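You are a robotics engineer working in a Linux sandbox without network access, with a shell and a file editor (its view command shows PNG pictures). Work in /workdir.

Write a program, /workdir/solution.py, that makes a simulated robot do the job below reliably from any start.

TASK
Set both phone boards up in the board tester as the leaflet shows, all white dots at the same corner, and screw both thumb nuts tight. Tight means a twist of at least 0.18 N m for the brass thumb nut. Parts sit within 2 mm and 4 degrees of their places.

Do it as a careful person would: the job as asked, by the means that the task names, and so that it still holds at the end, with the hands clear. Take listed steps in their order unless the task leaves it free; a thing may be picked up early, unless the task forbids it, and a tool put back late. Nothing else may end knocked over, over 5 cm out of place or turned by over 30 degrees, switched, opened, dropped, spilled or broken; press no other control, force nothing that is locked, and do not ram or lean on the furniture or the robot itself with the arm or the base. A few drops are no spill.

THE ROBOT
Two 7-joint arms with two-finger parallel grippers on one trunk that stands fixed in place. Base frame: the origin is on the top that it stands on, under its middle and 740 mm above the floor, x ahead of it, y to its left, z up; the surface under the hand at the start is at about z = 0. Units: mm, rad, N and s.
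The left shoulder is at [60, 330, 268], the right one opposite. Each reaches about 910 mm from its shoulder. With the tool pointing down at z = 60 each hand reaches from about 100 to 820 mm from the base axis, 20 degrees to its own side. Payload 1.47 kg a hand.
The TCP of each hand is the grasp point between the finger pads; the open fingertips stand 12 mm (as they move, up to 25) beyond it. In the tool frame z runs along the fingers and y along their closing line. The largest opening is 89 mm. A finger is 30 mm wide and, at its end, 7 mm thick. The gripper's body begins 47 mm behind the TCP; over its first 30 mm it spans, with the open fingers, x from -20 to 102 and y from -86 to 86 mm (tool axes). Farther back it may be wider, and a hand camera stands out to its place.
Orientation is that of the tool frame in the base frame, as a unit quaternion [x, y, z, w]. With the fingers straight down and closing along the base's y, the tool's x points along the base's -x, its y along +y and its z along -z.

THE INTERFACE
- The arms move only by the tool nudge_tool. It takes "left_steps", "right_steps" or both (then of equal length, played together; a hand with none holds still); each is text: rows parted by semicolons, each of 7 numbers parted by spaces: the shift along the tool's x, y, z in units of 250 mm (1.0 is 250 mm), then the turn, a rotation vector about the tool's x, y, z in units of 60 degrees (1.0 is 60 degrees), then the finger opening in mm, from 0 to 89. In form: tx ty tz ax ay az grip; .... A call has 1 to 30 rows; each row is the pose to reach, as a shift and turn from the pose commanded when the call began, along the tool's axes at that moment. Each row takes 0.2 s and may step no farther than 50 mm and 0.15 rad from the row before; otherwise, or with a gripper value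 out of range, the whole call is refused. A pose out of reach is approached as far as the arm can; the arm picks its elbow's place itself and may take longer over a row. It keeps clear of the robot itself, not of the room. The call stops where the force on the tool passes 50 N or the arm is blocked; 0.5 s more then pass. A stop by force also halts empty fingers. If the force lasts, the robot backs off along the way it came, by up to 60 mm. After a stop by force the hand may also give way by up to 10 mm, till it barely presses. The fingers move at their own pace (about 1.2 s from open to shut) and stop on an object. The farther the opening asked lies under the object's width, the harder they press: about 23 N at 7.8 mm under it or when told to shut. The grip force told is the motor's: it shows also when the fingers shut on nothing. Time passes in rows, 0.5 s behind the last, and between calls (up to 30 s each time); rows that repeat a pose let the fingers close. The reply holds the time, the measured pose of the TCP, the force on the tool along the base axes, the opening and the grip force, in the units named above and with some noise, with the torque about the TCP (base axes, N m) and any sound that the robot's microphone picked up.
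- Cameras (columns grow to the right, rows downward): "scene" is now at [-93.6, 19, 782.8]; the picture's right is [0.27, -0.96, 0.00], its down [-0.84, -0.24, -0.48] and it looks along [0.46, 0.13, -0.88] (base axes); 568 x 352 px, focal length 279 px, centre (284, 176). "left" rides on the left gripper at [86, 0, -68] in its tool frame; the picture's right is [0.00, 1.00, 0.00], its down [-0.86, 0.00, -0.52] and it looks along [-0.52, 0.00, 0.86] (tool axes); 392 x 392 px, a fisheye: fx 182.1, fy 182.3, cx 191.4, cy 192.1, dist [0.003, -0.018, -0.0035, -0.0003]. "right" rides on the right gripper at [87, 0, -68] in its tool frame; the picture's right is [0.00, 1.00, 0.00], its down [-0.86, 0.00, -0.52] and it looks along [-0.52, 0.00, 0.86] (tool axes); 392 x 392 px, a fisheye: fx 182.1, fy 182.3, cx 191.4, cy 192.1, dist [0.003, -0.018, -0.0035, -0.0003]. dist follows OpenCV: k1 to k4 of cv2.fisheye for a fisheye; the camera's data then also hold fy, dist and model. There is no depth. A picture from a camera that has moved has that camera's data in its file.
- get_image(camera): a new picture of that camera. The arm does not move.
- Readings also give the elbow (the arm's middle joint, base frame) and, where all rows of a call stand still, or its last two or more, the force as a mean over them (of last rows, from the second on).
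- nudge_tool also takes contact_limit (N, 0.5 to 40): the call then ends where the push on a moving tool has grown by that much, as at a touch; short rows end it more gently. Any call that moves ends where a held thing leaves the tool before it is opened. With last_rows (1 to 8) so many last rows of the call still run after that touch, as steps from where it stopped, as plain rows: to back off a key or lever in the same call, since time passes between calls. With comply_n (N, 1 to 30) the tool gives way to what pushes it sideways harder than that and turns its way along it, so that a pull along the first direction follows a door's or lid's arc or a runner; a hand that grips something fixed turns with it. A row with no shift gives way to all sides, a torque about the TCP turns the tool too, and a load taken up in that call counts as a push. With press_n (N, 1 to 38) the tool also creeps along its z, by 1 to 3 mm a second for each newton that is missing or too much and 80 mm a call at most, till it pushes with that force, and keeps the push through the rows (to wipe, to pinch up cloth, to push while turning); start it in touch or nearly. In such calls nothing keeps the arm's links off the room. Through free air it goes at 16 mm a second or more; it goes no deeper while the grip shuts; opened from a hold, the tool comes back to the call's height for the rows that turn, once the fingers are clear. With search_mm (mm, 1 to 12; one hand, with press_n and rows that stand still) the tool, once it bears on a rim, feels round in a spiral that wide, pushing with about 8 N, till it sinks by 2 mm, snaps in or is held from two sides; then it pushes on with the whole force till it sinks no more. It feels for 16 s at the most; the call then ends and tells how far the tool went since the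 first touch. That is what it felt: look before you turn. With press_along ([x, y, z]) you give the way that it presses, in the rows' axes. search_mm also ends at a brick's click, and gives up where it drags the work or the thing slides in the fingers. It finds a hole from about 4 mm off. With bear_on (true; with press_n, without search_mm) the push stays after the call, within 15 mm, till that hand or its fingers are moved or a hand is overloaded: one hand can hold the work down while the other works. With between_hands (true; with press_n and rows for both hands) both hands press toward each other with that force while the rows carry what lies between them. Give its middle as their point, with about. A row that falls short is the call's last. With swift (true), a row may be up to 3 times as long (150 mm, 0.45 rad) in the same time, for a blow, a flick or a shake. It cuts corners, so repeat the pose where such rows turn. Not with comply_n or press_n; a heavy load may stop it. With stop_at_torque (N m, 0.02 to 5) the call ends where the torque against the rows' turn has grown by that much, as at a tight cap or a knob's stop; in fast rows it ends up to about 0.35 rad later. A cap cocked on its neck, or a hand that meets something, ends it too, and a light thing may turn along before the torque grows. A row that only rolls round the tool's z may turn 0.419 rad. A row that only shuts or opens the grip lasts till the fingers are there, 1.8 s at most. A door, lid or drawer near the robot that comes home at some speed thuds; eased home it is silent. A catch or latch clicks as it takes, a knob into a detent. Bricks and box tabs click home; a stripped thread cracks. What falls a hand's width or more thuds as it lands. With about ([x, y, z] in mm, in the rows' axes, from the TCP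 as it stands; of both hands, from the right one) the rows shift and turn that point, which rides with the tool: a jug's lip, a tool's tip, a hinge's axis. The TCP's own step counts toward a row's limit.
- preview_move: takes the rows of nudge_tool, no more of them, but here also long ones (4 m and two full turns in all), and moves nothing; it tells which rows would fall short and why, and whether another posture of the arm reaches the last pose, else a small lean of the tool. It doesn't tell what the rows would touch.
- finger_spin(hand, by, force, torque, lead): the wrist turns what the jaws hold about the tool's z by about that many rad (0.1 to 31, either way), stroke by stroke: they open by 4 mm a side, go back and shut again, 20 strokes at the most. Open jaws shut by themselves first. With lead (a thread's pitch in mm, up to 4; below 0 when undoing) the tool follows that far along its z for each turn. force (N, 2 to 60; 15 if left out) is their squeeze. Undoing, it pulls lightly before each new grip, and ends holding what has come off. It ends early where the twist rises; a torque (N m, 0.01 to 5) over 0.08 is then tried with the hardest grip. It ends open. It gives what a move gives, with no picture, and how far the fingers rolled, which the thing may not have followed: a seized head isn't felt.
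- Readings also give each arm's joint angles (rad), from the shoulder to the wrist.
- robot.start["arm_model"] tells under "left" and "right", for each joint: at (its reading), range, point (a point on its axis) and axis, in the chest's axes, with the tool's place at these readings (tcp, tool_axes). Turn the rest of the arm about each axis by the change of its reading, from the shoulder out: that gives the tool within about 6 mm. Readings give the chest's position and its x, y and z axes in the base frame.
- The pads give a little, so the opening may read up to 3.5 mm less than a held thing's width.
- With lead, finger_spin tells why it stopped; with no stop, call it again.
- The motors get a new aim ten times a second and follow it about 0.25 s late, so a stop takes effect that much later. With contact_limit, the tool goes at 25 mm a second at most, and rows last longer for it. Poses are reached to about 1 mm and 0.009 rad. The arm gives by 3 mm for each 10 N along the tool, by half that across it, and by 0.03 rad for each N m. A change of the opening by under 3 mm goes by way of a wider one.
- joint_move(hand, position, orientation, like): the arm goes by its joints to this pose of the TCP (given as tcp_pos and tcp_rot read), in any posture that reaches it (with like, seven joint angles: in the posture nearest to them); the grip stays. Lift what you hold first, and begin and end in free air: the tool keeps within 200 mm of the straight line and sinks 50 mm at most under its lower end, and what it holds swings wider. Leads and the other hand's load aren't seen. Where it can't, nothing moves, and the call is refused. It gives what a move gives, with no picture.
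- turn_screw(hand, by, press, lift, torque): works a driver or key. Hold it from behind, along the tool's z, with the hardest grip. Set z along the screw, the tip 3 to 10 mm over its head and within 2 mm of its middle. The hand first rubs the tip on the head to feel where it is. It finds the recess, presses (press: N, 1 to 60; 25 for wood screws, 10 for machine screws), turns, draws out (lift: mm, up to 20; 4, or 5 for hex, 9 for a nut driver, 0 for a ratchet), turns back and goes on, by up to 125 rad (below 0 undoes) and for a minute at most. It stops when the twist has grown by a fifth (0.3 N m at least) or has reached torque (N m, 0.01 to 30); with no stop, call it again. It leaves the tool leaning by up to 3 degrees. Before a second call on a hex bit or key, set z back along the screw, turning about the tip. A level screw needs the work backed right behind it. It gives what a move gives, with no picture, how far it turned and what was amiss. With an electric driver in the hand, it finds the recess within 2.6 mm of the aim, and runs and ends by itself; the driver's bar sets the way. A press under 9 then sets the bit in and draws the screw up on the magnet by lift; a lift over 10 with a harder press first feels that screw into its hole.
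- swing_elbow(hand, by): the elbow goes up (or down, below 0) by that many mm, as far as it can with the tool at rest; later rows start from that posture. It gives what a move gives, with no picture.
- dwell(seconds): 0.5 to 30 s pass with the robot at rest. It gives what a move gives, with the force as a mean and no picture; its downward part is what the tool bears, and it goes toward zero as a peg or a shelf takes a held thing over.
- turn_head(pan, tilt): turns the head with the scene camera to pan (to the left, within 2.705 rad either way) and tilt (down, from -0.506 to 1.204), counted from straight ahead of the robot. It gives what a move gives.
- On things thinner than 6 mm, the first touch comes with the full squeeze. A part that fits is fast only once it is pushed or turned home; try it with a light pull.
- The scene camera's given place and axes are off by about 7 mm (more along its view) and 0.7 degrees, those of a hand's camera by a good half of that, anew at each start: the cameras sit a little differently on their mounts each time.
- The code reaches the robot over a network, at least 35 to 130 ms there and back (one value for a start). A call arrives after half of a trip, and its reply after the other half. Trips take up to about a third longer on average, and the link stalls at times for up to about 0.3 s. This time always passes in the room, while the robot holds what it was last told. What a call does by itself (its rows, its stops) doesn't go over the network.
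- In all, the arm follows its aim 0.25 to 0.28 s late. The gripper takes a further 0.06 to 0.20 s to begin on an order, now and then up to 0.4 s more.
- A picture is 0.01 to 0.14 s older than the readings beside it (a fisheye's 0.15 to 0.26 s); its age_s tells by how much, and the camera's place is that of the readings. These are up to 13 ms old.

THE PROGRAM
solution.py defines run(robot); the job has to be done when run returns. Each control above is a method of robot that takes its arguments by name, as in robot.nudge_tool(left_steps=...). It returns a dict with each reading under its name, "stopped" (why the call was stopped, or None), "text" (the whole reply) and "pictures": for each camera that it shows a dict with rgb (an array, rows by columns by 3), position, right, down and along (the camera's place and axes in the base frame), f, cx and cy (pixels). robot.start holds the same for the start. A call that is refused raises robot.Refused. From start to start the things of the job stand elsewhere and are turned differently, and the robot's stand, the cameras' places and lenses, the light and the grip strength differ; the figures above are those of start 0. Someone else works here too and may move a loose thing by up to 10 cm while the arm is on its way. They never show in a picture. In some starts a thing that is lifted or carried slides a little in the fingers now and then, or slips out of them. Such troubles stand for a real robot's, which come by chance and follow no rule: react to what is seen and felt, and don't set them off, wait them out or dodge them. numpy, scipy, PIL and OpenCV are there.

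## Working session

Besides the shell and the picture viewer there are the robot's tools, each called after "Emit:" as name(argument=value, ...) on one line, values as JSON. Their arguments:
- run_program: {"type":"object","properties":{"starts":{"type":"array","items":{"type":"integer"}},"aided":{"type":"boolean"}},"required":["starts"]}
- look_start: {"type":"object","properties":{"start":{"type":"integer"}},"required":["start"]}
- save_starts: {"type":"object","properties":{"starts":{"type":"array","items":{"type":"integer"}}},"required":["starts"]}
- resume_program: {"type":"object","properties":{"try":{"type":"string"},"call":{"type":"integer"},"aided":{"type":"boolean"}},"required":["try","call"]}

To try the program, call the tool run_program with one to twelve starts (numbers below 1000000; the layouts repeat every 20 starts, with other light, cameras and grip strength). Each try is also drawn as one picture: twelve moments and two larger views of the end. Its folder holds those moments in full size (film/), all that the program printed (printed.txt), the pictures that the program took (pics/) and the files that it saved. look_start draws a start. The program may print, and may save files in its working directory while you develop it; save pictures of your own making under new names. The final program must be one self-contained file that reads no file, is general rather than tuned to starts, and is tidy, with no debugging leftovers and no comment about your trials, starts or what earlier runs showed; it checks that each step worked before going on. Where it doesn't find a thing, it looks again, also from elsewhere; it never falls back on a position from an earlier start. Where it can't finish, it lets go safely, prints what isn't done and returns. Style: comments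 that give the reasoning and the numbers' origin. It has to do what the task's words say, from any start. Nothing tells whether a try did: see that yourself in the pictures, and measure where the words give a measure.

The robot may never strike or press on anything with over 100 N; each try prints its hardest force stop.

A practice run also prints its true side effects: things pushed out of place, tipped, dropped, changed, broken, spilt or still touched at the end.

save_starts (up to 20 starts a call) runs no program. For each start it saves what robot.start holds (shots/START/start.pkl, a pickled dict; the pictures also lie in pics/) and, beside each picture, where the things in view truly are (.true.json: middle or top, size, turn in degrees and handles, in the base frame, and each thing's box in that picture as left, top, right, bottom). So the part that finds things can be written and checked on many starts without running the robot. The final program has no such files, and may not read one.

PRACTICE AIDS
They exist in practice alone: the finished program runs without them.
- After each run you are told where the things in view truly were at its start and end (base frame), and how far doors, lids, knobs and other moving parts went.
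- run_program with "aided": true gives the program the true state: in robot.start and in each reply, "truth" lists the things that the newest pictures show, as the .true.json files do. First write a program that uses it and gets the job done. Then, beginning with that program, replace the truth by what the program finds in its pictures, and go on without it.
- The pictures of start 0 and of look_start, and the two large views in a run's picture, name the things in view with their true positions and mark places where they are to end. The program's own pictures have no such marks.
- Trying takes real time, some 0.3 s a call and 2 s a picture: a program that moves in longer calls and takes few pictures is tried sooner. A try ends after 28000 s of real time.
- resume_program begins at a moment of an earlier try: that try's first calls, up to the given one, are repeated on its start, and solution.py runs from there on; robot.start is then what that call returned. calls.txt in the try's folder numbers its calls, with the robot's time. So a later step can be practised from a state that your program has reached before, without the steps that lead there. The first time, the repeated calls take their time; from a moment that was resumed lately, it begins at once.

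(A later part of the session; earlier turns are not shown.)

```bash
cd /workdir && cat src/b_vision.py; cat src/dev.py; cat tmp/sum.sh
```

```text
# ---------------------------------------------------------------------------- pictures
# Pictures are balanced so that the table mat has this colour; grey things then come out
# neutral whatever the light and the camera's cast.
MAT = np.array([107.5, 152.4, 127.5])
# Per colour: share of red, share of green, spread of those, range of brightness (mat = 1).
COLOURS = {
    "mat": (0.277, 0.393, 0.022, 0.3, 2.0),
    "wood": (0.405, 0.343, 0.022, 0.4, 2.5),
    "grey": (0.333, 0.333, 0.025, 0.8, 9.0),
    "black": (0.325, 0.328, 0.030, 0.2, 0.85),
    "orange": (0.560, 0.310, 0.045, 0.4, 2.5),
    "red": (0.690, 0.170, 0.075, 0.3, 2.5),
    "blue": (0.190, 0.270, 0.070, 0.3, 2.0),
    "green": (0.260, 0.440, 0.050, 0.25, 1.4),
    "bare green": (0.215, 0.462, 0.040, 0.25, 0.9),
    "copper": (0.450, 0.310, 0.035, 0.7, 3.0),
    "brass": (0.500, 0.390, 0.050, 0.15, 3.0),
}


def likeness(image, colour):
    """From 0 to 1: how much each pixel of a balanced image looks like that colour."""
    red, green, spread, darkest, brightest = COLOURS[colour]
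    total = image.sum(-1) + 1e-3
    off = np.hypot(image[..., 0] / total - red, image[..., 1] / total - green) / spread
    bright = total / MAT.sum()
    gate = np.clip(np.minimum(bright / darkest - 1, 1 - bright / brightest) * 5 + 0.5, 0, 1)
    return (gate / (1 + (off / 1.5) ** 4)).astype(np.float32)


def balanced(rgb):
    """The white gripper body, always at the picture's foot, gives a first balance that is
    good enough to pick out the mat; the mat then sets colour and brightness."""
    image = rgb.astype(np.float32)
    rows, columns = image.shape[:2]
    body = image[int(0.86 * rows):int(0.94 * rows), int(0.4 * columns):int(0.6 * columns)]
    rough = image / np.median(body.reshape(-1, 3), axis=0)
    red, green, blue = np.moveaxis(rough, -1, 0)
    mat = (green > 1.2 * red) & (green > 1.07 * blue) & (green < 1.4 * blue) & (green > 0.25)
    if mat.sum() < 500:
        return (rough * 225).astype(np.float32)
    return (image / np.median(image[mat], axis=0) * MAT).astype(np.float32)


def camera_pose(picture):
    axes = np.array([picture["right"], picture["down"], picture["along"]]).T
    return pose(picture["position"], Rotation.from_matrix(axes).as_rotvec())


class View:
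    """A hand camera's picture with what is needed to measure in it."""

    def __init__(self, picture, mount, correction, opening):
        self.lens = picture
        self.image = balanced(picture["rgb"])
        self.given = camera_pose(picture)
        self.tool = self.given @ inv(mount)
        self.opening = opening
        self.correct(correction)

    def correct(self, correction):
        """Set the camera's true pose, and mask what the hand itself hides."""
        self.camera = self.given @ correction
        rows, columns = self.image.shape[:2]
        v, u = np.mgrid[:rows, :columns]
        # The image circle ends 195 px from the centre, the gripper's body begins 115 px
        # below it.
        u, v = (u - self.lens["cx"]) / self.lens["f"], (v - self.lens["cy"]) / self.lens["f"]
        self.free = ((np.hypot(u, v) < 1.02) & (v < 0.6)).astype(np.uint8)
        for side in (1, -1):
            self.hide(apply(self.tool, finger_corners(self.opening, side)))

    def hide(self, corners):
        hull = cv2.convexHull(np.round(self.project(corners)).astype(np.int32))
        cv2.fillConvexPoly(self.free, hull, 0)
        cv2.polylines(self.free, [hull], True, 0, 4)

    def project(self, points, camera=None):
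        """Pixels of points in the base frame, by OpenCV's fisheye model."""
        camera = self.camera if camera is None else camera
        local = (points - camera[:3, 3]) @ camera[:3, :3]
        radius = np.hypot(local[..., 0], local[..., 1]) + 1e-9
        angle = np.minimum(np.arctan2(radius, local[..., 2]), 1.5)
        bent = angle * np.polyval([*self.lens["dist"][::-1], 1], angle ** 2) / radius
        return np.stack([self.lens["cx"] + self.lens["f"] * bent * local[..., 0],
                         self.lens["cy"] + self.lens["fy"] * bent * local[..., 1]], -1)

    def shows(self, pixels):
        return map_coordinates(self.free, [pixels[..., 1], pixels[..., 0]], order=0) > 0

    def colours(self, pixels):
        where = [pixels[..., 1], pixels[..., 0]]
        return np.stack([map_coordinates(self.image[..., c], where, order=1, mode="nearest")
                         for c in range(3)], -1)

    def plan(self, area, z, grain, frame=pose()):
        """A frame's plane at height z as a map (rows along y, columns along x): each cell's
        place, its colour, and whether the picture shows it."""
        x, y = np.meshgrid(np.arange(area[0], area[1], grain), np.arange(area[2], area[3], grain))
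        places = apply(frame, np.stack([x, y, np.full(x.shape, float(z))], -1))
        pixels = self.project(places).astype(np.float32)
        image = cv2.remap(self.image, pixels, None, cv2.INTER_LINEAR)
        return places, image, cv2.remap(self.free, pixels, None, cv2.INTER_NEAREST) > 0


# ---------------------------------------------------------------------------- finding

def stencil(polygon, yaw, reach, grain):
    """A turned polygon as a mask of 2 * reach + 1 cells a side."""
    mask = np.zeros((2 * reach + 1, 2 * reach + 1), np.uint8)
    corners = (polygon @ level((0, 0, 0), yaw)[:2, :2].T / grain + reach) * 16
    cv2.fillPoly(mask, [np.round(corners).astype(np.int32)], 1, shift=4)
    return mask


def mean_under(field, mask):
    return cv2.filter2D(field, -1, mask.astype(np.float32) / max(mask.sum(), 1),
                        borderType=cv2.BORDER_CONSTANT)


def template_score(fields, shape, yaw, grain):
    """For each cell, how well the shape fits there at this yaw: the share of its face in the
    right colours, less that of a border (3 to 9 mm out, clear of the blur) in them."""
    reach = int((norm(shape.outline, axis=1).max() + 13) / grain) + 1
    face = stencil(shape.outline, yaw, reach, grain)
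    away = cv2.distanceTransform(1 - face, cv2.DIST_L2, 3) * grain
    border = (away > 3) & (away <= 9)
    regions = {}
    for colour, polygon in shape.patches:
        patch = stencil(polygon, yaw, reach, grain)
        face = face * (1 - patch)
        if colour:
            regions[colour] = regions.get(colour, 0) | patch
    regions[shape.colour] = face
    shares = [mean_under(fields[colour], mask).clip(0) for colour, mask in regions.items()]
    # The ground may well share one colour with a board, but not all of them.
    spill = np.min([mean_under(fields[colour], border) for colour in regions], axis=0)
    return np.prod(shares, axis=0) ** (1 / min(len(shares), 2)) - len(shares) * spill


def colour_fields(shape, image, seen):
    """The likeness of a map to each of the shape's colours. The mat is kept out of the signal
    board's green. What is hidden counts a little: a part may lie half behind a finger."""
    names = {shape.colour} | {colour for colour, _ in shape.patches if colour}
    other = 1 - likeness(image, "mat")
    return {name: np.where(seen, likeness(image, name) * other, np.float32(0.3)) for name in names}


def colour_score(view, shape, where):
    """The template's score at just this pose."""
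    _, image, seen = view.plan((-100, 101, -100, 101), shape.top, 2.0, where)
    return template_score(colour_fields(shape, image, seen), shape, 0, 2.0)[50, 50]


def spot(view, shape, area, z, allowed):
    """Search a view for a shape whose top lies near height z. Returns (score, pose) for the
    best few places; allowed(places) tells where the shape may be."""
    grain = 2.0 if area[1] - area[0] < 300 or shape.width < 30 else 3.0
    places, image, seen = view.plan(area, z, grain)
    fields = colour_fields(shape, image, seen)
    length = norm(shape.outline, axis=1).max()
    step = rad(4 if length > 50 else 7.5)
    yaws = [0.0] if shape is NUT else np.arange(0, np.pi if length > 50 else 2 * np.pi, step)
    best, best_yaw = np.zeros(seen.shape), np.zeros(seen.shape)
    for yaw in yaws:
        score = template_score(fields, shape, yaw, grain)
        best_yaw[score > best] = yaw
        best = np.maximum(best, score)
    best *= allowed(places) & seen
    found = []
    while len(found) < 4 and best.max() > 0.1:
        cell = np.unravel_index(np.argmax(best), best.shape)
        found.append((float(best[cell]), level(places[cell] - shape.top * UP, best_yaw[cell])))
        best[norm(places - places[cell], axis=2) < 1.5 * length] = 0
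    return found


def dot_contrast(view, shape, where):
    """How much brighter the dot's place is than its surround (0 if hidden). The base's bare
    metal may shine as bright as its dot, so there the lettering on the dot's side counts too."""
    def brightness(points):
        pixels = view.project(apply(where, [(x, y, shape.top) for x, y in points]))
        return view.colours(pixels).min(-1).mean() if view.shows(pixels).all() else np.nan

    pairs = [(disc(*shape.dot, 5.2, 8), disc(*shape.dot, 1.5, 8))]
    if shape is BASE:
        pairs.append([[(x, y) for x in range(-35, 36, 2) for y in rows]
                      for rows in ([-37], [-32, -41.5])])
    return np.nansum([1 - brightness(dark) / (brightness(light) + 1e-3) for dark, light in pairs])


def find_leaflet(view):
    """(score, pose) of the middle of the leaflet's foot, x pointing into the leaflet: a
    straight edge with mat before it, paper behind it and mat again past its ends."""
    grain = 4.0
    places, image, seen = view.plan((300, 800, -500, 750), 0, grain)
    mat, paper = likeness(image, "mat") * seen, likeness(image, "grey") * seen
    reach = int((LEAFLET_HALF + 60) / grain)
    best = (0.0, None)
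    for yaw in rad(np.arange(-24, 25, 1.5)):
        def mean(field, *limits):
            return mean_under(field, stencil(box(*limits), yaw, reach, grain))
        half = LEAFLET_HALF
        score = (mean(paper, 2, 16, -half, half) - mean(paper, -16, -2, -half, half)
                 - mean(mat, 2, 100, -half, half)
                 - 0.25 * mean(paper, 2, 16, half, half + 40)
                 - 0.25 * mean(paper, 2, 16, -half - 40, -half))
        cell = np.unravel_index(np.argmax(score), score.shape)
        if score[cell] > best[0]:
            best = (float(score[cell]), level(places[cell], yaw))
    return best


# ---------------------------------------------------------------------------- measuring

def find_edges(view, shape, where, reach):
    """Look for each of the shape's edges within reach pixels of where it is expected.
    Returns the model points that should show, where each was seen, the direction in which
    that tells something, and whether a clear edge was there."""
    points, depth = shape.edges[:, :3], shape.edges[:, 5]
    normals = np.c_[shape.edges[:, 3:5], np.zeros(len(points))]
    eye = apply(inv(where), view.camera[:3, 3]) - points
    side = depth * (eye * normals).sum(1) / eye[:, 2]   # the side face's width as seen
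    usable = (side < 0.4) | (side > 5)      # a narrow glimpse of it blurs into the edge
    pixels = view.project(apply(where, points))
    along = view.project(apply(where, points + 0.1 * np.cross(UP, normals))) - pixels
    across = along[:, ::-1] * (1, -1) / (norm(along, axis=1)[:, None] + 1e-9)
    offsets = np.arange(-reach - 2, reach + 2.01, 0.25)
    lines = pixels[:, None] + across[:, None] * offsets[:, None]
    usable &= view.shows(pixels)
    colours = view.colours(lines)
    slope = norm(gaussian_filter1d(colours, 2.0, axis=1, order=1), axis=2) * 4 * view.shows(lines)
    peak = np.zeros(slope.shape, bool)
    peak[:, 1:-1] = (slope[:, 1:-1] >= slope[:, :-2]) & (slope[:, 1:-1] > slope[:, 2:])
    merit = slope * peak * np.exp(-0.5 * (offsets / reach) ** 2) * (np.abs(offsets) <= reach)
    # A neighbour's edge may be the stronger one; it lacks the shape's colour 2 px to one side.
    own = likeness(colours, shape.colour)
    own = np.maximum(np.roll(own, 8, axis=1), np.roll(own, -8, axis=1))
    best = np.clip(np.argmax(merit * (0.3 + own), axis=1), 1, len(offsets) - 2)
    before, top, after = (slope[np.arange(len(best)), best + k] for k in (-1, 0, 1))
    offset = offsets[best] + 0.125 * (before - after) / np.minimum(before - 2 * top + after, -1e-6)
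    clear = merit.max(1) > 7    # the pictures' grain gives slopes of about 3 a pixel
    seen = pixels + across * np.clip(offset, -reach, reach)[:, None]
    return points[usable], seen[usable], across[usable], clear[usable]


@dataclass
class Fit:
    where: np.ndarray
    quality: float          # share of the expected edge points seen within 0.7 px
    count: int              # number of those points
    correction: np.ndarray  # further correction of the camera's pose

    @property
    def good(self):
        return self.quality > 0.6 and self.count > 20


# How far a fit may leave its starting pose, as standard deviations of x, y, z and the turns.
FLAT = (30, 30, 0.01, 1e-4, 1e-4, 0.5)
ANY_HEIGHT = (30, 30, 10, 1e-4, 1e-4, 0.5)
# The camera sees a held thing at 45 degrees and cannot well tell its height from its x, so
# the height stays as measured before the grasp.
IN_HAND = (5, 0.5, 0.1, 0.003, 0.002, 0.005)
JUST_TAKEN = (3, 1, 1, 0.01, 0.005, 0.01)
SLID = (3, 0.5, 1.5, 0.03, 0.1, 0.005)
ANY_POSE = (30, 30, 10, 0.2, 0.2, 0.5)
# The task puts the hand cameras' mounting error at a good half of 7 mm and 0.7 degrees.
MOUNT_SPREAD = (4, 4, 4, 0.01, 0.01, 0.01)


def fit_edges(views, shape, start, spread, reaches=(4, 2.5, 1.5, 1.5), calibrate=False):
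    """Move the shape (and, to calibrate, the camera on its mount) till its edges lie on
    those in the views."""
    spread = np.array([*spread, *(MOUNT_SPREAD if calibrate else ())], float)
    if shape is NUT:
        spread[5] = 1e-4    # a round thing's turn does not show
    cameras = [view.camera for view in views]

    def unpack(x):
        x = x * spread
        return start @ pose(x[:3], x[3:6]), pose(x[6:9], x[9:]) if calibrate else np.eye(4)

    def misses(x):
        where, correction = unpack(x)
        return np.concatenate([
            ((view.project(apply(where, points), camera @ correction) - seen) * across).sum(1)
            for view, camera, (points, seen, across, _) in zip(views, cameras, edges)])

    x = np.zeros(len(spread))
    for reach in reaches:
        where, correction = unpack(x)
        edges = []
        for view, camera in zip(views, cameras):
            view.camera = camera @ correction
            edges.append(find_edges(view, shape, where, reach))
            view.camera = camera
        clear = np.concatenate([item[3] for item in edges])
        if clear.sum() < 8:
            return Fit(start, 0.0, 0, np.eye(4))
        # Neighbouring points err alike, so the prior counts as if a point were good to 0.6 px.
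        x = least_squares(lambda x: np.r_[misses(x)[clear], 0.6 * x], x, x_scale="jac",
                          loss="cauchy", f_scale=reach / 3.5, max_nfev=15).x
    hits = clear & (np.abs(misses(x)) < 0.7)
    where, correction = unpack(x)
    return Fit(where, float(hits.mean()), int(hits.sum()), correction)


def best_fit(views, shape, starts, spread):
    return max((fit_edges(views, shape, start, spread, (4, 2.5, 1.5)) for start in starts),
               key=lambda fit: fit.quality * (fit.count > 20))


def turned_to_dot(views, shape, fit, spread):
    """The fit or its half turn, whichever has the dot in its place. A dot stands out by 0.3
    at least, and a bare corner by under 0.05."""
    if not shape.dot:
        return fit
    options = (fit.where, fit.where @ level((0, 0, 0), np.pi))
    contrasts = [dot_contrast(views[0], shape, option) for option in options]
    if max(contrasts) - max(min(contrasts), 0) < 0.15:
        return Fit(fit.where, 0.0, 0, np.eye(4))
    return fit_edges(views, shape, options[np.argmax(contrasts)], spread, (2, 1.5))


def measure(views, shape, rough):
    """The best fit near a rough pose: lying flat if that fits, else leaning on something."""
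    starts = [level(apply(rough, (x, 0, 0)), yaw_of(rough)) for x in (0, -3, 3)]
    flat = turned_to_dot(views, shape, best_fit(views, shape, starts, ANY_HEIGHT), ANY_HEIGHT)
    if flat.quality > 0.93 or shape is BASE:
        return flat
    starts = [flat.where @ pose(turn=(x, y, 0)) for x in (-0.25, 0, 0.25) for y in (-0.2, 0, 0.2)]
    leaning = best_fit(views, shape, [rough, *starts], ANY_POSE)
    leaning = turned_to_dot(views, shape, leaning, ANY_POSE)
    return leaning if leaning.quality > flat.quality + 0.05 else flat


def believable(view, shape, fit):
    """Edges fit by chance here and there, but not with the right colours between them (true
    fits score 0.38 and more, false ones under 0.2), nor at a height where things can lie."""
    return (fit.good and -15 < fit.where[2, 3] < 70 and tilt_of(fit.where) < rad(65)
            and colour_score(view, shape, fit.where) > 0.3)


def measure_held(view, shape, expected):
    """The fit of a part in the hand, which may have slid or swung between the pads. A fit
    over 10 mm away has taken one chip's edge for the next one's."""
    def slid(x, z=0, swing=0):
        return view.tool @ pose((x, 0, z), (0, swing, 0)) @ inv(view.tool) @ expected

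    fit = best_fit([view], shape, [slid(x) for x in (0, -2, 2)], IN_HAND)
    if fit.quality < 0.78:
        for start in [slid(x, z, swing) for x in (-7, -3.5, 0, 3.5, 7) for z in (0, 3)
                      for swing in (-0.15, 0, 0.15)]:
            other = fit_edges([view], shape, start, SLID, (3, 2, 1.5))
            near = norm(other.where[:3, 3] - expected[:3, 3]) < 10
            if near and other.quality > max(0.8, fit.quality + 0.05):
                fit = other
    return fit


def nut_patch(view, near):
    """The pixels round a nut near this point, with how surely each shows brass and how
    surely the bore. Lit or shaded, brass has a blue share under 0.16; wood has 0.25."""
    share = view.image / (view.image.sum(-1, keepdims=True) + 1e-3)
    brass = np.clip((0.23 - share[..., 2]) / 0.07, 0, 1) * (share[..., 1] > 0.34) * view.free
    size = 15 * view.lens["f"] / norm(view.camera[:3, 3] - near)
    bright = view.image.mean(-1)
    kernel = cv2.getStructuringElement(cv2.MORPH_ELLIPSE, (int(0.6 * size) | 1,) * 2)
    dip = 1 - bright / (cv2.morphologyEx(bright, cv2.MORPH_CLOSE, kernel) + 1)
    grid = np.mgrid[:brass.shape[0], :brass.shape[1]][::-1].reshape(2, -1).T
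    middle = view.project(near)
    for _ in range(4):      # slide onto the middle of the brass
        close = grid[norm(grid - middle, axis=1) < 1.2 * size]
        weight = brass[close[:, 1], close[:, 0]] + 1e-6
        middle = weight @ close / weight.sum() if len(close) else middle
    pixels = grid[(norm(grid - middle, axis=1) < 1.3 * size) & (grid.sum(1) % 2 == 0)]
    pixels = pixels[view.shows(pixels)]
    brass, dip = (field[pixels[:, 1], pixels[:, 0]] for field in (brass, dip))
    return middle, pixels, brass, brass * np.clip(3 * dip - 0.4, 0, 1)


def fit_nut(views, near):
    """A nut's pose however it lies, from its silhouette and its bore in a few views.
    Returns the pose and the mean squared misfit."""
    ways = disc(0, 0, 1, 24)
    rim = np.c_[ways, np.zeros(24)]
    head = np.vstack([rim * NUT_RADIUS + z * UP for z in (HUB_HEIGHT, NUT_HEIGHT)])
    hub = np.vstack([rim * HUB_RADIUS + z * UP for z in (0, HUB_HEIGHT)])
    patches = [nut_patch(view, near) for view in views]
    if min(len(patch[1]) for patch in patches) < 50:
        return level(near, 0), 1.0
    centre = least_squares(lambda point: np.concatenate(
        [view.project(point) - patch[0] for view, patch in zip(views, patches)]), near).x
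    reaches = [patch[1] @ ways.T for patch in patches]

    def placed(x, axis):
        return (pose(centre + x[:3], turn_between(UP, axis)) @ pose(turn=(*x[3:], 0))
                @ pose(-9.7 * UP))     # the middle of its bulk is 9.7 above its foot

    def misfit(x, axis):
        where = placed(x, axis)
        rows = []
        for view, reach, (_, _, brass, dark) in zip(views, reaches, patches):
            def inside(points):
                limits = (view.project(apply(where, points)) @ ways.T).max(0)
                return 0.5 - 0.5 * np.tanh((reach - limits).max(1))
            from_above = apply(inv(where), view.camera[:3, 3])[2] > HEAD_MIDDLE
            rows += [np.maximum(inside(head), inside(hub)) - brass,
                     inside(rim * BORE_RADIUS + NUT_HEIGHT * from_above * UP) - dark]
        return np.concatenate(rows)

    axes = [-UP] + [np.array([*(way * np.sin(tilt)), np.cos(tilt)])
                    for tilt in rad((30, 60, 90, 120)) for way in disc(0, 0, 1, 12)]
    axes.sort(key=lambda axis: norm(misfit(np.zeros(5), axis)))
    results = [(least_squares(misfit, np.zeros(5), args=(axis,), x_scale=(1, 1, 1, 0.1, 0.1),
                              max_nfev=15), axis) for axis in [UP] + axes[:5]]
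    best, axis = min(results, key=lambda item: item[0].cost)
    return placed(best.x, axis), float(np.mean(best.fun ** 2))

# ---- dev hooks
import pickle, time, os, traceback
np.set_printoptions(precision=2, suppress=True, linewidth=170)
DEV = dict(n=0, truth={}, t=0.0, t0=time.time(), robot=None)
def desc(T): return '[%.2f %.2f %.2f] yaw %.2f tilt %.1f' % (*T[:3, 3], np.degrees(yaw_of(T)), np.degrees(tilt_of(T)))
def tdesc(T):
    y, l = yaw_and_lean(T)
    return '[%.1f %.1f %.1f] yaw %.1f lean %s' % (*T[:3, 3], np.degrees(y), np.degrees(l[:2]).round(1))
def log(*a): print('%6.1f' % DEV['t'], *a, flush=True)
class Spy:
    def __init__(s, r): s.r = r; s.start = r.start; s.Refused = r.Refused; s.calls = 0
    def __getattr__(s, name):
        f = getattr(s.r, name)
        def g(**kw):
            rep = f(**kw); s.calls += 1
            DEV['t'] = rep.get('t', DEV['t'])
            if name == 'get_image' and rep.get('truth'): DEV['truth'] = rep['truth']
            if name == 'swing_elbow':
                h = kw['hand']; log('#%d' % s.calls, 'ELBOW', rep[h + '_elbow'], rep[h + '_tcp_pos'], rep[h + '_joint angles'], rep['stopped'])
            elif name in ('finger_spin', 'joint_move'):
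                log('#%d' % s.calls, name, kw, '\n      ' + ' | '.join(l for l in rep['text'].split('\n') if not l.startswith(('chest', 'head', 'right' if kw['hand'] == 'left' else 'left'))))
            elif name == 'nudge_tool':
                extra = [l for l in rep['text'].split('\n') if not l.startswith(('chest', 'head', 'right', 'left', 't:', 'stops so far'))]
                if extra and not (len(extra) == 1 and 'changed by as much' in extra[0]): log('#%d' % s.calls, 'TEXT', extra)
            elif name == 'preview_move' and 'every row' not in rep['text']:
                log('   preview:', rep['text'][:230].replace('\n', ' '))
            return rep
        return g
_look = Arm.look
def look(self):
    v = _look(self); DEV['n'] += 1; v.n = DEV['n']
    pickle.dump(dict(pic=v.lens, mount=self.mount, correction=self.correction, gap=self.gap, truth=DEV['truth']), open('v_%03d.pkl' % v.n, 'wb'))
    log('#%d' % self.robot.calls, 'look', v.n, self.side, tdesc(v.tool), 'j7 %.0f' % np.degrees(self.reading('joint angles')[6]), 'elbow z %.0f' % self.reading('elbow')[2], 'WOUND' if self.wound else '')
    return v
Arm.look = look
_feel = Arm.feel
def feel(self, end, *a, **k):
    start = self.tool; r = _feel(self, end, *a, **k)
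    log('#%d' % self.robot.calls, '  feel from', start[:3, 3] - end[:3, 3], 'TOUCH' if r else 'free', 'miss', self.tool[:3, 3] - end[:3, 3], 'rot', np.degrees(turn_of(self.tool @ inv(end))), 'z %.1f' % self.tool[2, 3], 'F', self.reading('wrist_force'), 'gap', self.gap)
    return r
Arm.feel = feel
_approach = Arm.approach
def approach(self, end, *a):
    c = self.robot.calls; _approach(self, end, *a)
    log('#%d' % self.robot.calls, '  approach in %d calls' % (self.robot.calls - c), 'miss', self.tool[:3, 3] - end[:3, 3], 'rot', np.degrees(turn_of(self.tool @ inv(end))))
Arm.approach = approach
_grip = Arm.grip
def grip(self, o):
    _grip(self, o); log('  grip %.1f' % o, 'gap', self.gap, 'force', self.reading('finger_force'), 'F', self.reading('wrist_force'), 'z %.1f' % self.tool[2, 3])
Arm.grip = grip
def truth_of(shape, near):
    c = [t for t in DEV['truth'] or [] if shape.name in t['name']]
    if not c: return ''
    t = min(c, key=lambda t: norm(np.array(t['centre'][:2]) - near[:2, 3]))
    return 'TRUE %s yaw %s tilt %s z %s' % (t['centre'][:2], t['yaw'], t['tilt'], t['foot_top_z'])
_depth = [0]
def logged(name):
    f = globals()[name]
    def g(*a, **k):
        _depth[0] += 1
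        try: r = f(*a, **k)
        finally: _depth[0] -= 1
        if _depth[0] == 0:
            sh = a[1] if isinstance(a[1], Shape) else NUT
            if isinstance(r, Fit):
                log('  ', name, sh.name + ('(u)' if sh in UNDERSIDE.values() else ''), desc(r.where), 'q %.2f n %d' % (r.quality, r.count), truth_of(sh, r.where), ('corr %s %s' % (r.correction[:3, 3], np.degrees(turn_of(r.correction)))) if k.get('calibrate') else '')
            elif name == 'spot':
                log('  ', name, sh.name, ['%.2f %s' % (sc, w[:2, 3]) for sc, w in r])
            elif name == 'fit_nut':
                log('  ', name, desc(r[0]), 'axis', r[0][:3, 2], 'misfit %.4f' % r[1], truth_of(NUT, r[0]))
        return r
    globals()[name] = g
for _n in ('fit_edges', 'measure', 'spot', 'fit_nut', 'measure_held'):
    if _n in globals(): logged(_n)
_settle = Arm.settle
def settle(self, end, *a):
    c = self.robot.calls; _settle(self, end, *a)
    log('  settle in %d calls' % (self.robot.calls - c), 'miss', self.tool[:3, 3] - end[:3, 3])
Arm.settle = settle
_measure_held = measure_held
def measure_held(view, shape, expected):
    f = _measure_held(view, shape, expected); log('SLIDE', shape.name, desc(inv(expected) @ f.where), 'q %.2f' % f.quality); return f
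def _wrap_load(name):
    f = getattr(Load, name)
    def g(self, view):
        r = f(self, view); T = view.tool @ self.held
        log('  ', name, 'held says', desc(T), 'bias', (self.seen[:3, 3] - self.held[:3, 3]), truth_of(self.shape, T)); return r
    setattr(Load, name, g)
_wrap_load('note'); _wrap_load('follow')
_inspect = Job.inspect
_best_fit = best_fit
def best_fit(view, shape, starts, spread):
    _depth[0] += 1; f = _best_fit(view, shape, starts, spread); _depth[0] -= 1
    if _depth[0] == 0: log('   best_fit', shape.name, desc(f.where), 'q %.2f' % f.quality)
    return f
def inspect(self, shape):
    view, stack = _inspect(self, shape); seat = stack @ pose(shape.seat * UP)
    if shape is not NUT:
        _depth[0] += 1; f = fit_edges([view], shape, seat, FLAT if shape in BOARDS else ANY_HEIGHT); _depth[0] -= 1
        log('OFF', shape.name, desc(inv(seat) @ f.where), 'q %.2f' % f.quality, 'dot %.2f' % dot_contrast(view, shape, f.where) if shape.dot else '', truth_of(shape, seat))
    return view, stack
Job.inspect = inspect
def traced(name):
    f = getattr(Job, name)
    def g(self, *a, **k):
        log('>>', name, *[x.name if isinstance(x, Shape) else x if np.ndim(x) == 0 and not isinstance(x, (View, list, Arm)) else '' for x in a if not isinstance(x, list)])
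        r = f(self, *a, **k)
        if name in ('press_home', 'sits', 'fetch_nut'): log('<<', name, r)
        if name == 'inspect_nut': log('<< nut height %.2f' % r[0], truth_of(NUT, r[1]))
        return r
    setattr(Job, name, g)
for _n in ('survey', 'calibrate', 'take', 'put_back', 'hand_over', 'second_look', 'recover', 'press_home', 'sits', 'fetch_nut', 'put_nut', 'inspect_nut', 'reach_for_nut'): traced(_n)
_setback = Setback.__init__
def setback(self, *a): _setback(self, *a); log('SETBACK', *a)
Setback.__init__ = setback
_run = run
def run(robot):
    spy = Spy(robot)
    try: (experiment if 'experiment' in globals() else _run)(spy)
    except Exception: print(traceback.format_exc())
    log('END real %.0f s, calls %d, looks %d' % (time.time() - DEV['t0'], spy.calls, DEV['n']))
    print((' ' * 399 + '.') * 7)
#!/bin/sh
# short account of a run
for d in runs/$1*; do echo "== $d"; grep -E "SETBACK|OFF |<< nut|strokes:|END|Traceback|Error|Not finished|Both boards|Trying again: (no loose|the .* was not found)|>> (survey|put_back|hand_over|calibrate)|<< press_home False|TEXT|joint_move" $d/printed.txt | grep -v "changed by as much" | sed -E 's/^ +t: .*(fingers rolled.*)/        \1/; s/\{.hand.: //; s/TRUE/T/; s/the (left|right) tool went since the first touch/went/' | cut -c1-${2:-170}; done
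```

```bash
cd /workdir; tmp/sum.sh 021_start36 190
```

```text
== runs/021_start36
   0.0 >> calibrate
  76.6 OFF locating plate [-0.24 -0.01 -1.57] yaw -0.03 tilt 0.0 q 0.88 dot 0.81 T [241.0, 188.0] yaw 151.0 tilt 0 z [20.0, 29.0]
 127.3 OFF signal board [-0.61 0.28 -0.00] yaw -0.20 tilt 0.0 q 1.00  T [241.0, 187.0] yaw 151.0 tilt 0 z [26.0, 29.0]
 186.1 SETBACK the left arm stopped: it fell short
 186.1 >> survey -0.8
 189.8 #190 TEXT ['heard: thud', 'stopped in row 10 (left hand): the held thing left the tool; the commanded pose is now the measured one']
 189.8 SETBACK the left arm stopped: stopped in row 10 (left hand): the held thing left the tool; the commanded pose is now the measured one
 216.1 SETBACK the pin plate slipped out of the fingers
 226.8 SETBACK the pin plate is not where it was seen
 261.8 OFF signal board [-0.60 0.44 -0.00] yaw 0.05 tilt 0.0 q 0.99  T [241.0, 187.0] yaw 151.0 tilt 0 z [26.0, 29.0]
 315.8 OFF pin plate [-0.70 -0.11 -0.20] yaw 0.07 tilt 0.0 q 0.90 dot 0.75 T [241.0, 188.0] yaw 151.0 tilt 0 z [29.0, 38.0]
 368.4 OFF logic board [2.93 -0.58 0.00] yaw -1.08 tilt 0.0 q 0.79  T [239.0, 190.0] yaw 150.0 tilt 4 z [35.0, 42.0]
 381.9 << press_home False
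 384.1 OFF logic board [2.59 -0.76 0.00] yaw -1.74 tilt 0.0 q 0.74  T [239.0, 190.0] yaw 150.0 tilt 4 z [35.0, 42.0]
 397.8 << press_home False
 400.0 OFF logic board [2.34 -0.70 0.00] yaw -1.56 tilt 0.0 q 0.77  T [240.0, 190.0] yaw 150.0 tilt 4 z [35.0, 42.0]
 413.6 << press_home False
 415.8 OFF logic board [2.00 -0.62 0.00] yaw -1.28 tilt 0.0 q 0.69  T [240.0, 190.0] yaw 150.0 tilt 4 z [35.0, 42.0]
 429.1 << press_home False
 429.1 SETBACK the logic board is not in its place
 438.9 OFF logic board [1.92 -0.64 0.00] yaw -1.67 tilt 0.0 q 0.65  T [240.0, 190.0] yaw 150.0 tilt 4 z [35.0, 42.0]
 452.1 << press_home False
 454.3 OFF logic board [-0.05 -0.02 0.00] yaw 1.10 tilt 0.0 q 0.80  T [241.0, 189.0] yaw 152.0 tilt 0 z [35.0, 38.0]
 495.2 #534 TEXT ['stopped in row 8 (left hand): the held thing left the tool; the commanded pose is now the measured one']
 495.2 SETBACK the left arm stopped: stopped in row 8 (left hand): the held thing left the tool; the commanded pose is now the measured one
 523.8 OFF logic board [-0.06 0.10 0.00] yaw 0.39 tilt 0.0 q 0.93  T [240.0, 188.0] yaw 151.0 tilt 0 z [35.0, 38.0]
 578.0 OFF pressure plate [0.43 -0.11 0.15] yaw 0.07 tilt 0.0 q 0.80 dot 0.89 T [241.0, 189.0] yaw 151.0 tilt 0 z [38.0, 46.0]
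 618.3 #696 TEXT ['went: [0.4, 0.6, -4.2]', 'stopped in row 2 (left hand): it sank and bears again, or is held from two sides; the commanded pose is now the measured one']
        fingers rolled: 20.42 | strokes: 7
 698.9 << nut height 2.98 T [283.0, 165.0] yaw 15.0 tilt 0 z [49.0, 64.0]
 762.8 SETBACK the thumb nut does not go onto its post
 763.5 >> put_back
 767.4 #755 TEXT ['heard: thud', 'stopped in row 16 (left hand): the held thing left the tool; the commanded pose is now the measured one']
 767.4 SETBACK the left arm stopped: stopped in row 16 (left hand): the held thing left the tool; the commanded pose is now the measured one
 801.6 SETBACK the thumb nut is not in the hand as it should be
 801.6 >> put_back
 845.2 SETBACK the thumb nut is not in the hand as it should be
 845.2 >> put_back
 887.2 SETBACK the thumb nut is not in the hand as it should be
 887.2 >> put_back
```

```bash
cd /workdir && awk '$1+0>=318 && $1+0<=456' runs/021_start36/printed.txt | cut -c1-230
```

```text
 329.0 #336 look 35 left [311.4 -18.6 99.3] yaw 89.7 lean [0.5 0.1] j7 143 elbow z 556 
 329.0    spot logic board ['0.59 [314.  36.]', '0.13 [386.  36.]']
 329.0    measure logic board [313.90 35.73 16.86] yaw -85.05 tilt 0.0 q 1.00 n 107 TRUE [313.0, 36.0] yaw -85.0 tilt 0 z [17.0, 20.0] 
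 329.0    fit_edges logic board [313.90 35.74 17.00] yaw -85.05 tilt 0.0 q 1.00 n 107 TRUE [313.0, 36.0] yaw -85.0 tilt 0 z [17.0, 20.0] 
 329.0 >> second_look  logic board  
 329.0    fit_edges logic board [313.90 35.74 17.00] yaw -85.05 tilt 0.0 q 1.00 n 107 TRUE [313.0, 36.0] yaw -85.0 tilt 0 z [17.0, 20.0] 
 329.0 >> take logic board  
 331.3   grip 36.0 gap 36.3 force 0.2 F [0.2, -0.4, 0.1] z 99.3
 337.6 #345   approach in 4 calls miss [-0.3  -0.14 -0.02] rot [-0.08  0.08 -0.17]
 340.3 #346   feel from [-0.3  -0.14 15.63] free miss [ 0.2  -0.44 -0.47] rot [-0.16 -0.01  0.32] z 35.2 F [-0.2, 0.2, -0.1] gap 36.3
 341.1   settle in 1 calls miss [ 0.3  -0.34 -0.02]
 342.2   grip 18.0 gap 26.0 force 21.6 F [0.3, 0.0, 1.1] z 36.3
 343.0 #350 look 36 left [314.3 36.2 36.4] yaw 95.3 lean [ 0.  -0.1] j7 142 elbow z 552 
 343.0    best_fit logic board [314.55 35.43 16.79] yaw -84.89 tilt 1.2 q 0.96
 343.0    note held says [314.27 36.62 17.14] yaw -84.66 tilt 0.1 bias [-1.21  0.17  0.35] TRUE [314.0, 36.0] yaw -85.0 tilt 0 z [17.0, 20.0]
 350.8 #356 look 37 left [210.8 206.3 100.9] yaw -29.5 lean [-0.2 -0.3] j7 32 elbow z 458 
 350.8    measure_held logic board [212.33 205.61 81.31] yaw 151.15 tilt 1.0 q 0.94 n 50 TRUE [210.0, 206.0] yaw 151.0 tilt 2 z [78.0, 83.0] 
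 350.8 SLIDE logic board [-2.56 -0.44 0.03] yaw 0.86 tilt 0.0 q 0.94
 350.8    follow held says [213.48 205.18 81.66] yaw 151.38 tilt 0.3 bias [-1.21  0.19  0.35] TRUE [210.0, 206.0] yaw 151.0 tilt 2 z [78.0, 83.0]
 350.8    fit_edges tester base [241.00 188.73 0.30] yaw 150.93 tilt 0.0 q 0.95 n 98 TRUE [241.0, 188.0] yaw 151.0 tilt 0 z [0.0, 58.0] 
 350.8    fit_edges pin plate [241.60 188.44 29.30] yaw 150.98 tilt 0.0 q 0.94 n 79 TRUE [241.0, 188.0] yaw 151.0 tilt 0 z [29.0, 38.0] 
 356.2 #361   approach in 4 calls miss [-0.33  0.09  0.48] rot [ 0.14 -0.17 -0.14]
 357.8 #362   feel from [-0.33  0.09  7.98] TOUCH miss [ 0.27 -0.61  4.18] rot [ 0.14 -0.17 -0.14] z 63.5 F [-0.2, 0.2, 0.6] gap 26.0
 362.3   settle in 6 calls miss [-0.43  0.39  0.2 ]
 363.4   grip 36.0 gap 36.1 force 0.1 F [-1.2, 0.4, 1.1] z 63.7
 366.1   grip 89.0 gap 88.9 force 0.1 F [0.1, 0.4, 0.3] z 99.1
 366.1 >> sits logic board
 368.4 #377 look 38 left [210.8 205.7 100.7] yaw -29.0 lean [0.2 0.3] j7 32 elbow z 462 
 368.4    fit_edges tester base [240.77 188.78 0.51] yaw 150.92 tilt 0.0 q 0.97 n 120 TRUE [241.0, 188.0] yaw 151.0 tilt 0 z [0.0, 58.0] 
 368.4    fit_edges pin plate [241.20 188.52 29.51] yaw 150.88 tilt 0.0 q 0.88 n 100 TRUE [241.0, 188.0] yaw 151.0 tilt 0 z [29.0, 38.0] 
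 368.4 OFF logic board [2.93 -0.58 0.00] yaw -1.08 tilt 0.0 q 0.79  TRUE [239.0, 190.0] yaw 150.0 tilt 4 z [35.0, 42.0]
 368.4    fit_edges logic board [238.93 190.46 35.51] yaw 149.81 tilt 0.0 q 0.79 n 77 TRUE [239.0, 190.0] yaw 150.0 tilt 4 z [35.0, 42.0] 
 368.4    spot logic board ['0.66 [237.2  190.52]']
 368.4    measure logic board [239.67 189.97 38.61] yaw 149.98 tilt 0.0 q 0.98 n 95 TRUE [239.0, 190.0] yaw 150.0 tilt 4 z [35.0, 42.0] 
 368.4 >> press_home logic board  
 370.9   grip 4.0 gap 2.7 force 0.0 F [0.3, -0.6, -0.5] z 100.6
 374.4 #381   approach in 2 calls miss [-0.07  0.33  0.56] rot [ 0.19 -0.17 -0.  ]
 376.4 #382   feel from [-0.07  0.33 12.56] TOUCH miss [ 0.43 -0.57  5.96] rot [ 0.08 -0.14 -0.  ] z 65.5 F [0.3, 0.2, 0.2] gap 2.7
 381.9   grip 89.0 gap 89.0 force 0.1 F [-0.5, 0.1, 1.2] z 98.9
 381.9 << press_home False
 384.1 #391 look 39 left [210.3 206.2 99.2] yaw -29.0 lean [-0.1 -0.1] j7 32 elbow z 460 
 384.1    fit_edges tester base [240.84 188.60 0.44] yaw 150.92 tilt 0.0 q 0.95 n 118 TRUE [241.0, 188.0] yaw 151.0 tilt 0 z [0.0, 58.0] 
 384.1    fit_edges pin plate [241.41 188.54 29.44] yaw 151.02 tilt 0.0 q 0.86 n 98 TRUE [241.0, 189.0] yaw 151.0 tilt 0 z [29.0, 38.0] 
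 384.1 OFF logic board [2.59 -0.76 0.00] yaw -1.74 tilt 0.0 q 0.74  TRUE [239.0, 190.0] yaw 150.0 tilt 4 z [35.0, 42.0]
 384.1    fit_edges logic board [239.51 190.46 35.44] yaw 149.28 tilt 0.0 q 0.74 n 72 TRUE [239.0, 190.0] yaw 150.0 tilt 4 z [35.0, 42.0] 
 384.1    spot logic board ['0.67 [239.41 190.54]']
 384.1    measure logic board [240.29 190.04 38.67] yaw 149.95 tilt 0.0 q 0.97 n 94 TRUE [239.0, 190.0] yaw 150.0 tilt 4 z [35.0, 42.0] 
 384.1 >> press_home logic board  
 386.7   grip 4.0 gap 4.7 force 0.0 F [0.9, -0.1, -0.2] z 100.1
 390.3 #395   approach in 2 calls miss [ 0.01 -0.04  0.36] rot [-0.22  0.06  0.04]
 392.2 #396   feel from [ 0.01 -0.04 12.36] TOUCH miss [ 0.21 -0.34  6.16] rot [-0.19  0.17  0.04] z 65.7 F [0.3, 0.7, -0.7] gap 3.5
 397.8   grip 89.0 gap 88.3 force 0.1 F [0.1, -0.8, -0.9] z 99.2
 397.8 << press_home False
 400.0 #405 look 40 left [211.3 204.9 99.4] yaw -28.9 lean [0. 0.] j7 31 elbow z 463 
 400.0    fit_edges tester base [241.28 188.90 0.59] yaw 150.84 tilt 0.0 q 0.94 n 117 TRUE [241.0, 188.0] yaw 151.0 tilt 0 z [0.0, 58.0] 
 400.0    fit_edges pin plate [241.76 188.85 29.59] yaw 150.98 tilt 0.0 q 0.83 n 95 TRUE [241.0, 189.0] yaw 151.0 tilt 0 z [29.0, 38.0] 
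 400.0 OFF logic board [2.34 -0.70 0.00] yaw -1.56 tilt 0.0 q 0.77  TRUE [240.0, 190.0] yaw 150.0 tilt 4 z [35.0, 42.0]
 400.0    fit_edges logic board [240.05 190.60 35.59] yaw 149.42 tilt 0.0 q 0.77 n 75 TRUE [240.0, 190.0] yaw 150.0 tilt 4 z [35.0, 42.0] 
 400.0    spot logic board ['0.67 [239.76 190.85]']
 400.0    measure logic board [240.80 190.25 38.66] yaw 149.88 tilt 0.0 q 0.94 n 91 TRUE [240.0, 190.0] yaw 150.0 tilt 4 z [35.0, 42.0] 
 400.0 >> press_home logic board  
 402.4   grip 4.0 gap 4.7 force 0.0 F [0.9, 0.1, -0.2] z 99.4
 405.9 #409   approach in 2 calls miss [-0.2   0.15  0.66] rot [-0.14 -0.08  0.1 ]
 407.9 #410   feel from [-0.2   0.15 12.66] TOUCH miss [ 0.2  -0.45  5.96] rot [-0.11  0.03 -0.01] z 65.5 F [0.2, 0.3, 0.2] gap 0.4
 413.6   grip 89.0 gap 88.6 force 0.1 F [0.6, -0.6, 0.1] z 99.2
 413.6 << press_home False
 415.8 #419 look 41 left [211.3 207.0 100.0] yaw -29.1 lean [0.2 0.1] j7 30 elbow z 468 
 415.8    fit_edges tester base [240.96 188.83 0.53] yaw 150.90 tilt 0.0 q 0.94 n 117 TRUE [241.0, 188.0] yaw 151.0 tilt 0 z [0.0, 58.0] 
 415.8    fit_edges pin plate [241.58 188.81 29.53] yaw 150.96 tilt 0.0 q 0.90 n 103 TRUE [241.0, 189.0] yaw 151.0 tilt 0 z [29.0, 38.0] 
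 415.8 OFF logic board [2.00 -0.62 0.00] yaw -1.28 tilt 0.0 q 0.69  TRUE [240.0, 190.0] yaw 150.0 tilt 4 z [35.0, 42.0]
 415.8    fit_edges logic board [240.13 190.33 35.53] yaw 149.68 tilt 0.0 q 0.69 n 67 TRUE [240.0, 190.0] yaw 150.0 tilt 4 z [35.0, 42.0] 
 415.8    spot logic board ['0.68 [239.58 190.81]']
 415.8    measure logic board [240.88 189.99 38.58] yaw 150.16 tilt 0.0 q 0.90 n 87 TRUE [240.0, 190.0] yaw 150.0 tilt 4 z [35.0, 42.0] 
 415.8 >> press_home logic board  
 418.6   grip 4.0 gap 3.3 force 0.0 F [-0.2, 0.6, 0.2] z 99.6
 422.0 #423   approach in 2 calls miss [-0.68 -0.79 -0.34] rot [ 0.22 -0.06 -0.06]
 424.1 #424   feel from [-0.68 -0.79 11.66] TOUCH miss [ 0.82 -0.59  6.16] rot [-0.58  0.04 -0.17] z 65.7 F [1.2, -0.1, 1.6] gap 2.3
 429.1   grip 89.0 gap 88.8 force 0.0 F [-0.7, -0.4, 0.2] z 98.9
 429.1 << press_home False
 429.1 << sits False
 429.1 SETBACK the logic board is not in its place
 429.1 >> recover
 429.9   grip 100.8 gap 88.8 force 0.2 F [-0.1, 0.6, -0.4] z 98.9
 430.6   grip 89.0 gap 88.8 force 0.2 F [-0.1, 0.6, 0.5] z 98.9
 432.9 #437 look 42 left [194.3 216.4 100.7] yaw -28.8 lean [ 0.1 -0. ] j7 33 elbow z 424 
 432.9    spot logic board ['0.67 [239.22 190.87]']
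 432.9    measure logic board [240.58 190.32 37.72] yaw 149.85 tilt 0.0 q 0.93 n 100 TRUE [240.0, 190.0] yaw 150.0 tilt 4 z [35.0, 42.0] 
 434.3 #438 ELBOW [-39.1, 562.5, 424.1] [193.1, 215.9, 100.5] [1.068, -1.175, -0.525, 3.159, -0.529, 1.161, 0.574] None
 434.3 >> second_look  logic board  
 436.2 #445 look 43 left [242.5 190.5 99.8] yaw -30.1 lean [0.  0.1] j7 31 elbow z 500 
 436.2    measure logic board [240.58 190.40 37.18] yaw 149.77 tilt 0.0 q 0.85 n 152 TRUE [240.0, 190.0] yaw 150.0 tilt 4 z [35.0, 42.0] 
 436.2 >> sits logic board
 438.9 #451 look 44 left [210.5 206.9 100.5] yaw -29.1 lean [ 0.2 -0.1] j7 33 elbow z 458 
 438.9    fit_edges tester base [240.87 188.74 0.43] yaw 150.94 tilt 0.0 q 0.95 n 118 TRUE [241.0, 188.0] yaw 151.0 tilt 0 z [0.0, 58.0] 
 438.9    fit_edges pin plate [241.47 188.63 29.43] yaw 151.05 tilt 0.0 q 0.82 n 93 TRUE [241.0, 188.0] yaw 151.0 tilt 0 z [29.0, 38.0] 
 438.9 OFF logic board [1.92 -0.64 0.00] yaw -1.67 tilt 0.0 q 0.65  TRUE [240.0, 190.0] yaw 150.0 tilt 4 z [35.0, 42.0]
 438.9    fit_edges logic board [240.10 190.12 35.43] yaw 149.37 tilt 0.0 q 0.65 n 63 TRUE [240.0, 190.0] yaw 150.0 tilt 4 z [35.0, 42.0] 
 438.9    spot logic board ['0.70 [239.47 190.63]']
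 438.9    measure logic board [240.95 189.80 38.99] yaw 150.15 tilt 0.0 q 0.96 n 93 TRUE [240.0, 190.0] yaw 150.0 tilt 4 z [35.0, 42.0] 
 438.9 >> press_home logic board  
 441.5   grip 4.0 gap 3.5 force 0.0 F [0.1, -0.6, -1.4] z 100.2
 445.0 #455   approach in 2 calls miss [ 0.05  0.1  -0.64] rot [-0.03 -0.11  0.19]
 446.9 #456   feel from [ 0.05  0.1  11.36] TOUCH miss [ 0.15 -0.5   6.06] rot [-0.06 -0.22  0.19] z 65.6 F [-0.7, 0.8, 0.4] gap 2.9
 452.1   grip 89.0 gap 88.7 force 0.2 F [-1.1, -0.3, 0.2] z 100.3
 452.1 << press_home False
 454.3 #465 look 45 left [210.1 207.0 100.5] yaw -29.1 lean [ 0.1 -0.2] j7 33 elbow z 460 
 454.3    fit_edges tester base [240.76 188.81 0.75] yaw 150.88 tilt 0.0 q 0.96 n 119 TRUE [241.0, 188.0] yaw 151.0 tilt 0 z [0.0, 58.0] 
 454.3    fit_edges pin plate [241.16 188.76 29.75] yaw 150.99 tilt 0.0 q 0.85 n 97 TRUE [241.0, 189.0] yaw 151.0 tilt 0 z [29.0, 38.0] 
 454.3 OFF logic board [-0.05 -0.02 0.00] yaw 1.10 tilt 0.0 q 0.80  TRUE [241.0, 189.0] yaw 152.0 tilt 0 z [35.0, 38.0]
 454.3    fit_edges logic board [241.21 188.75 35.75] yaw 152.08 tilt 0.0 q 0.80 n 78 TRUE [241.0, 189.0] yaw 152.0 tilt 0 z [35.0, 38.0] 
 454.3 >> press_home logic board  
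```

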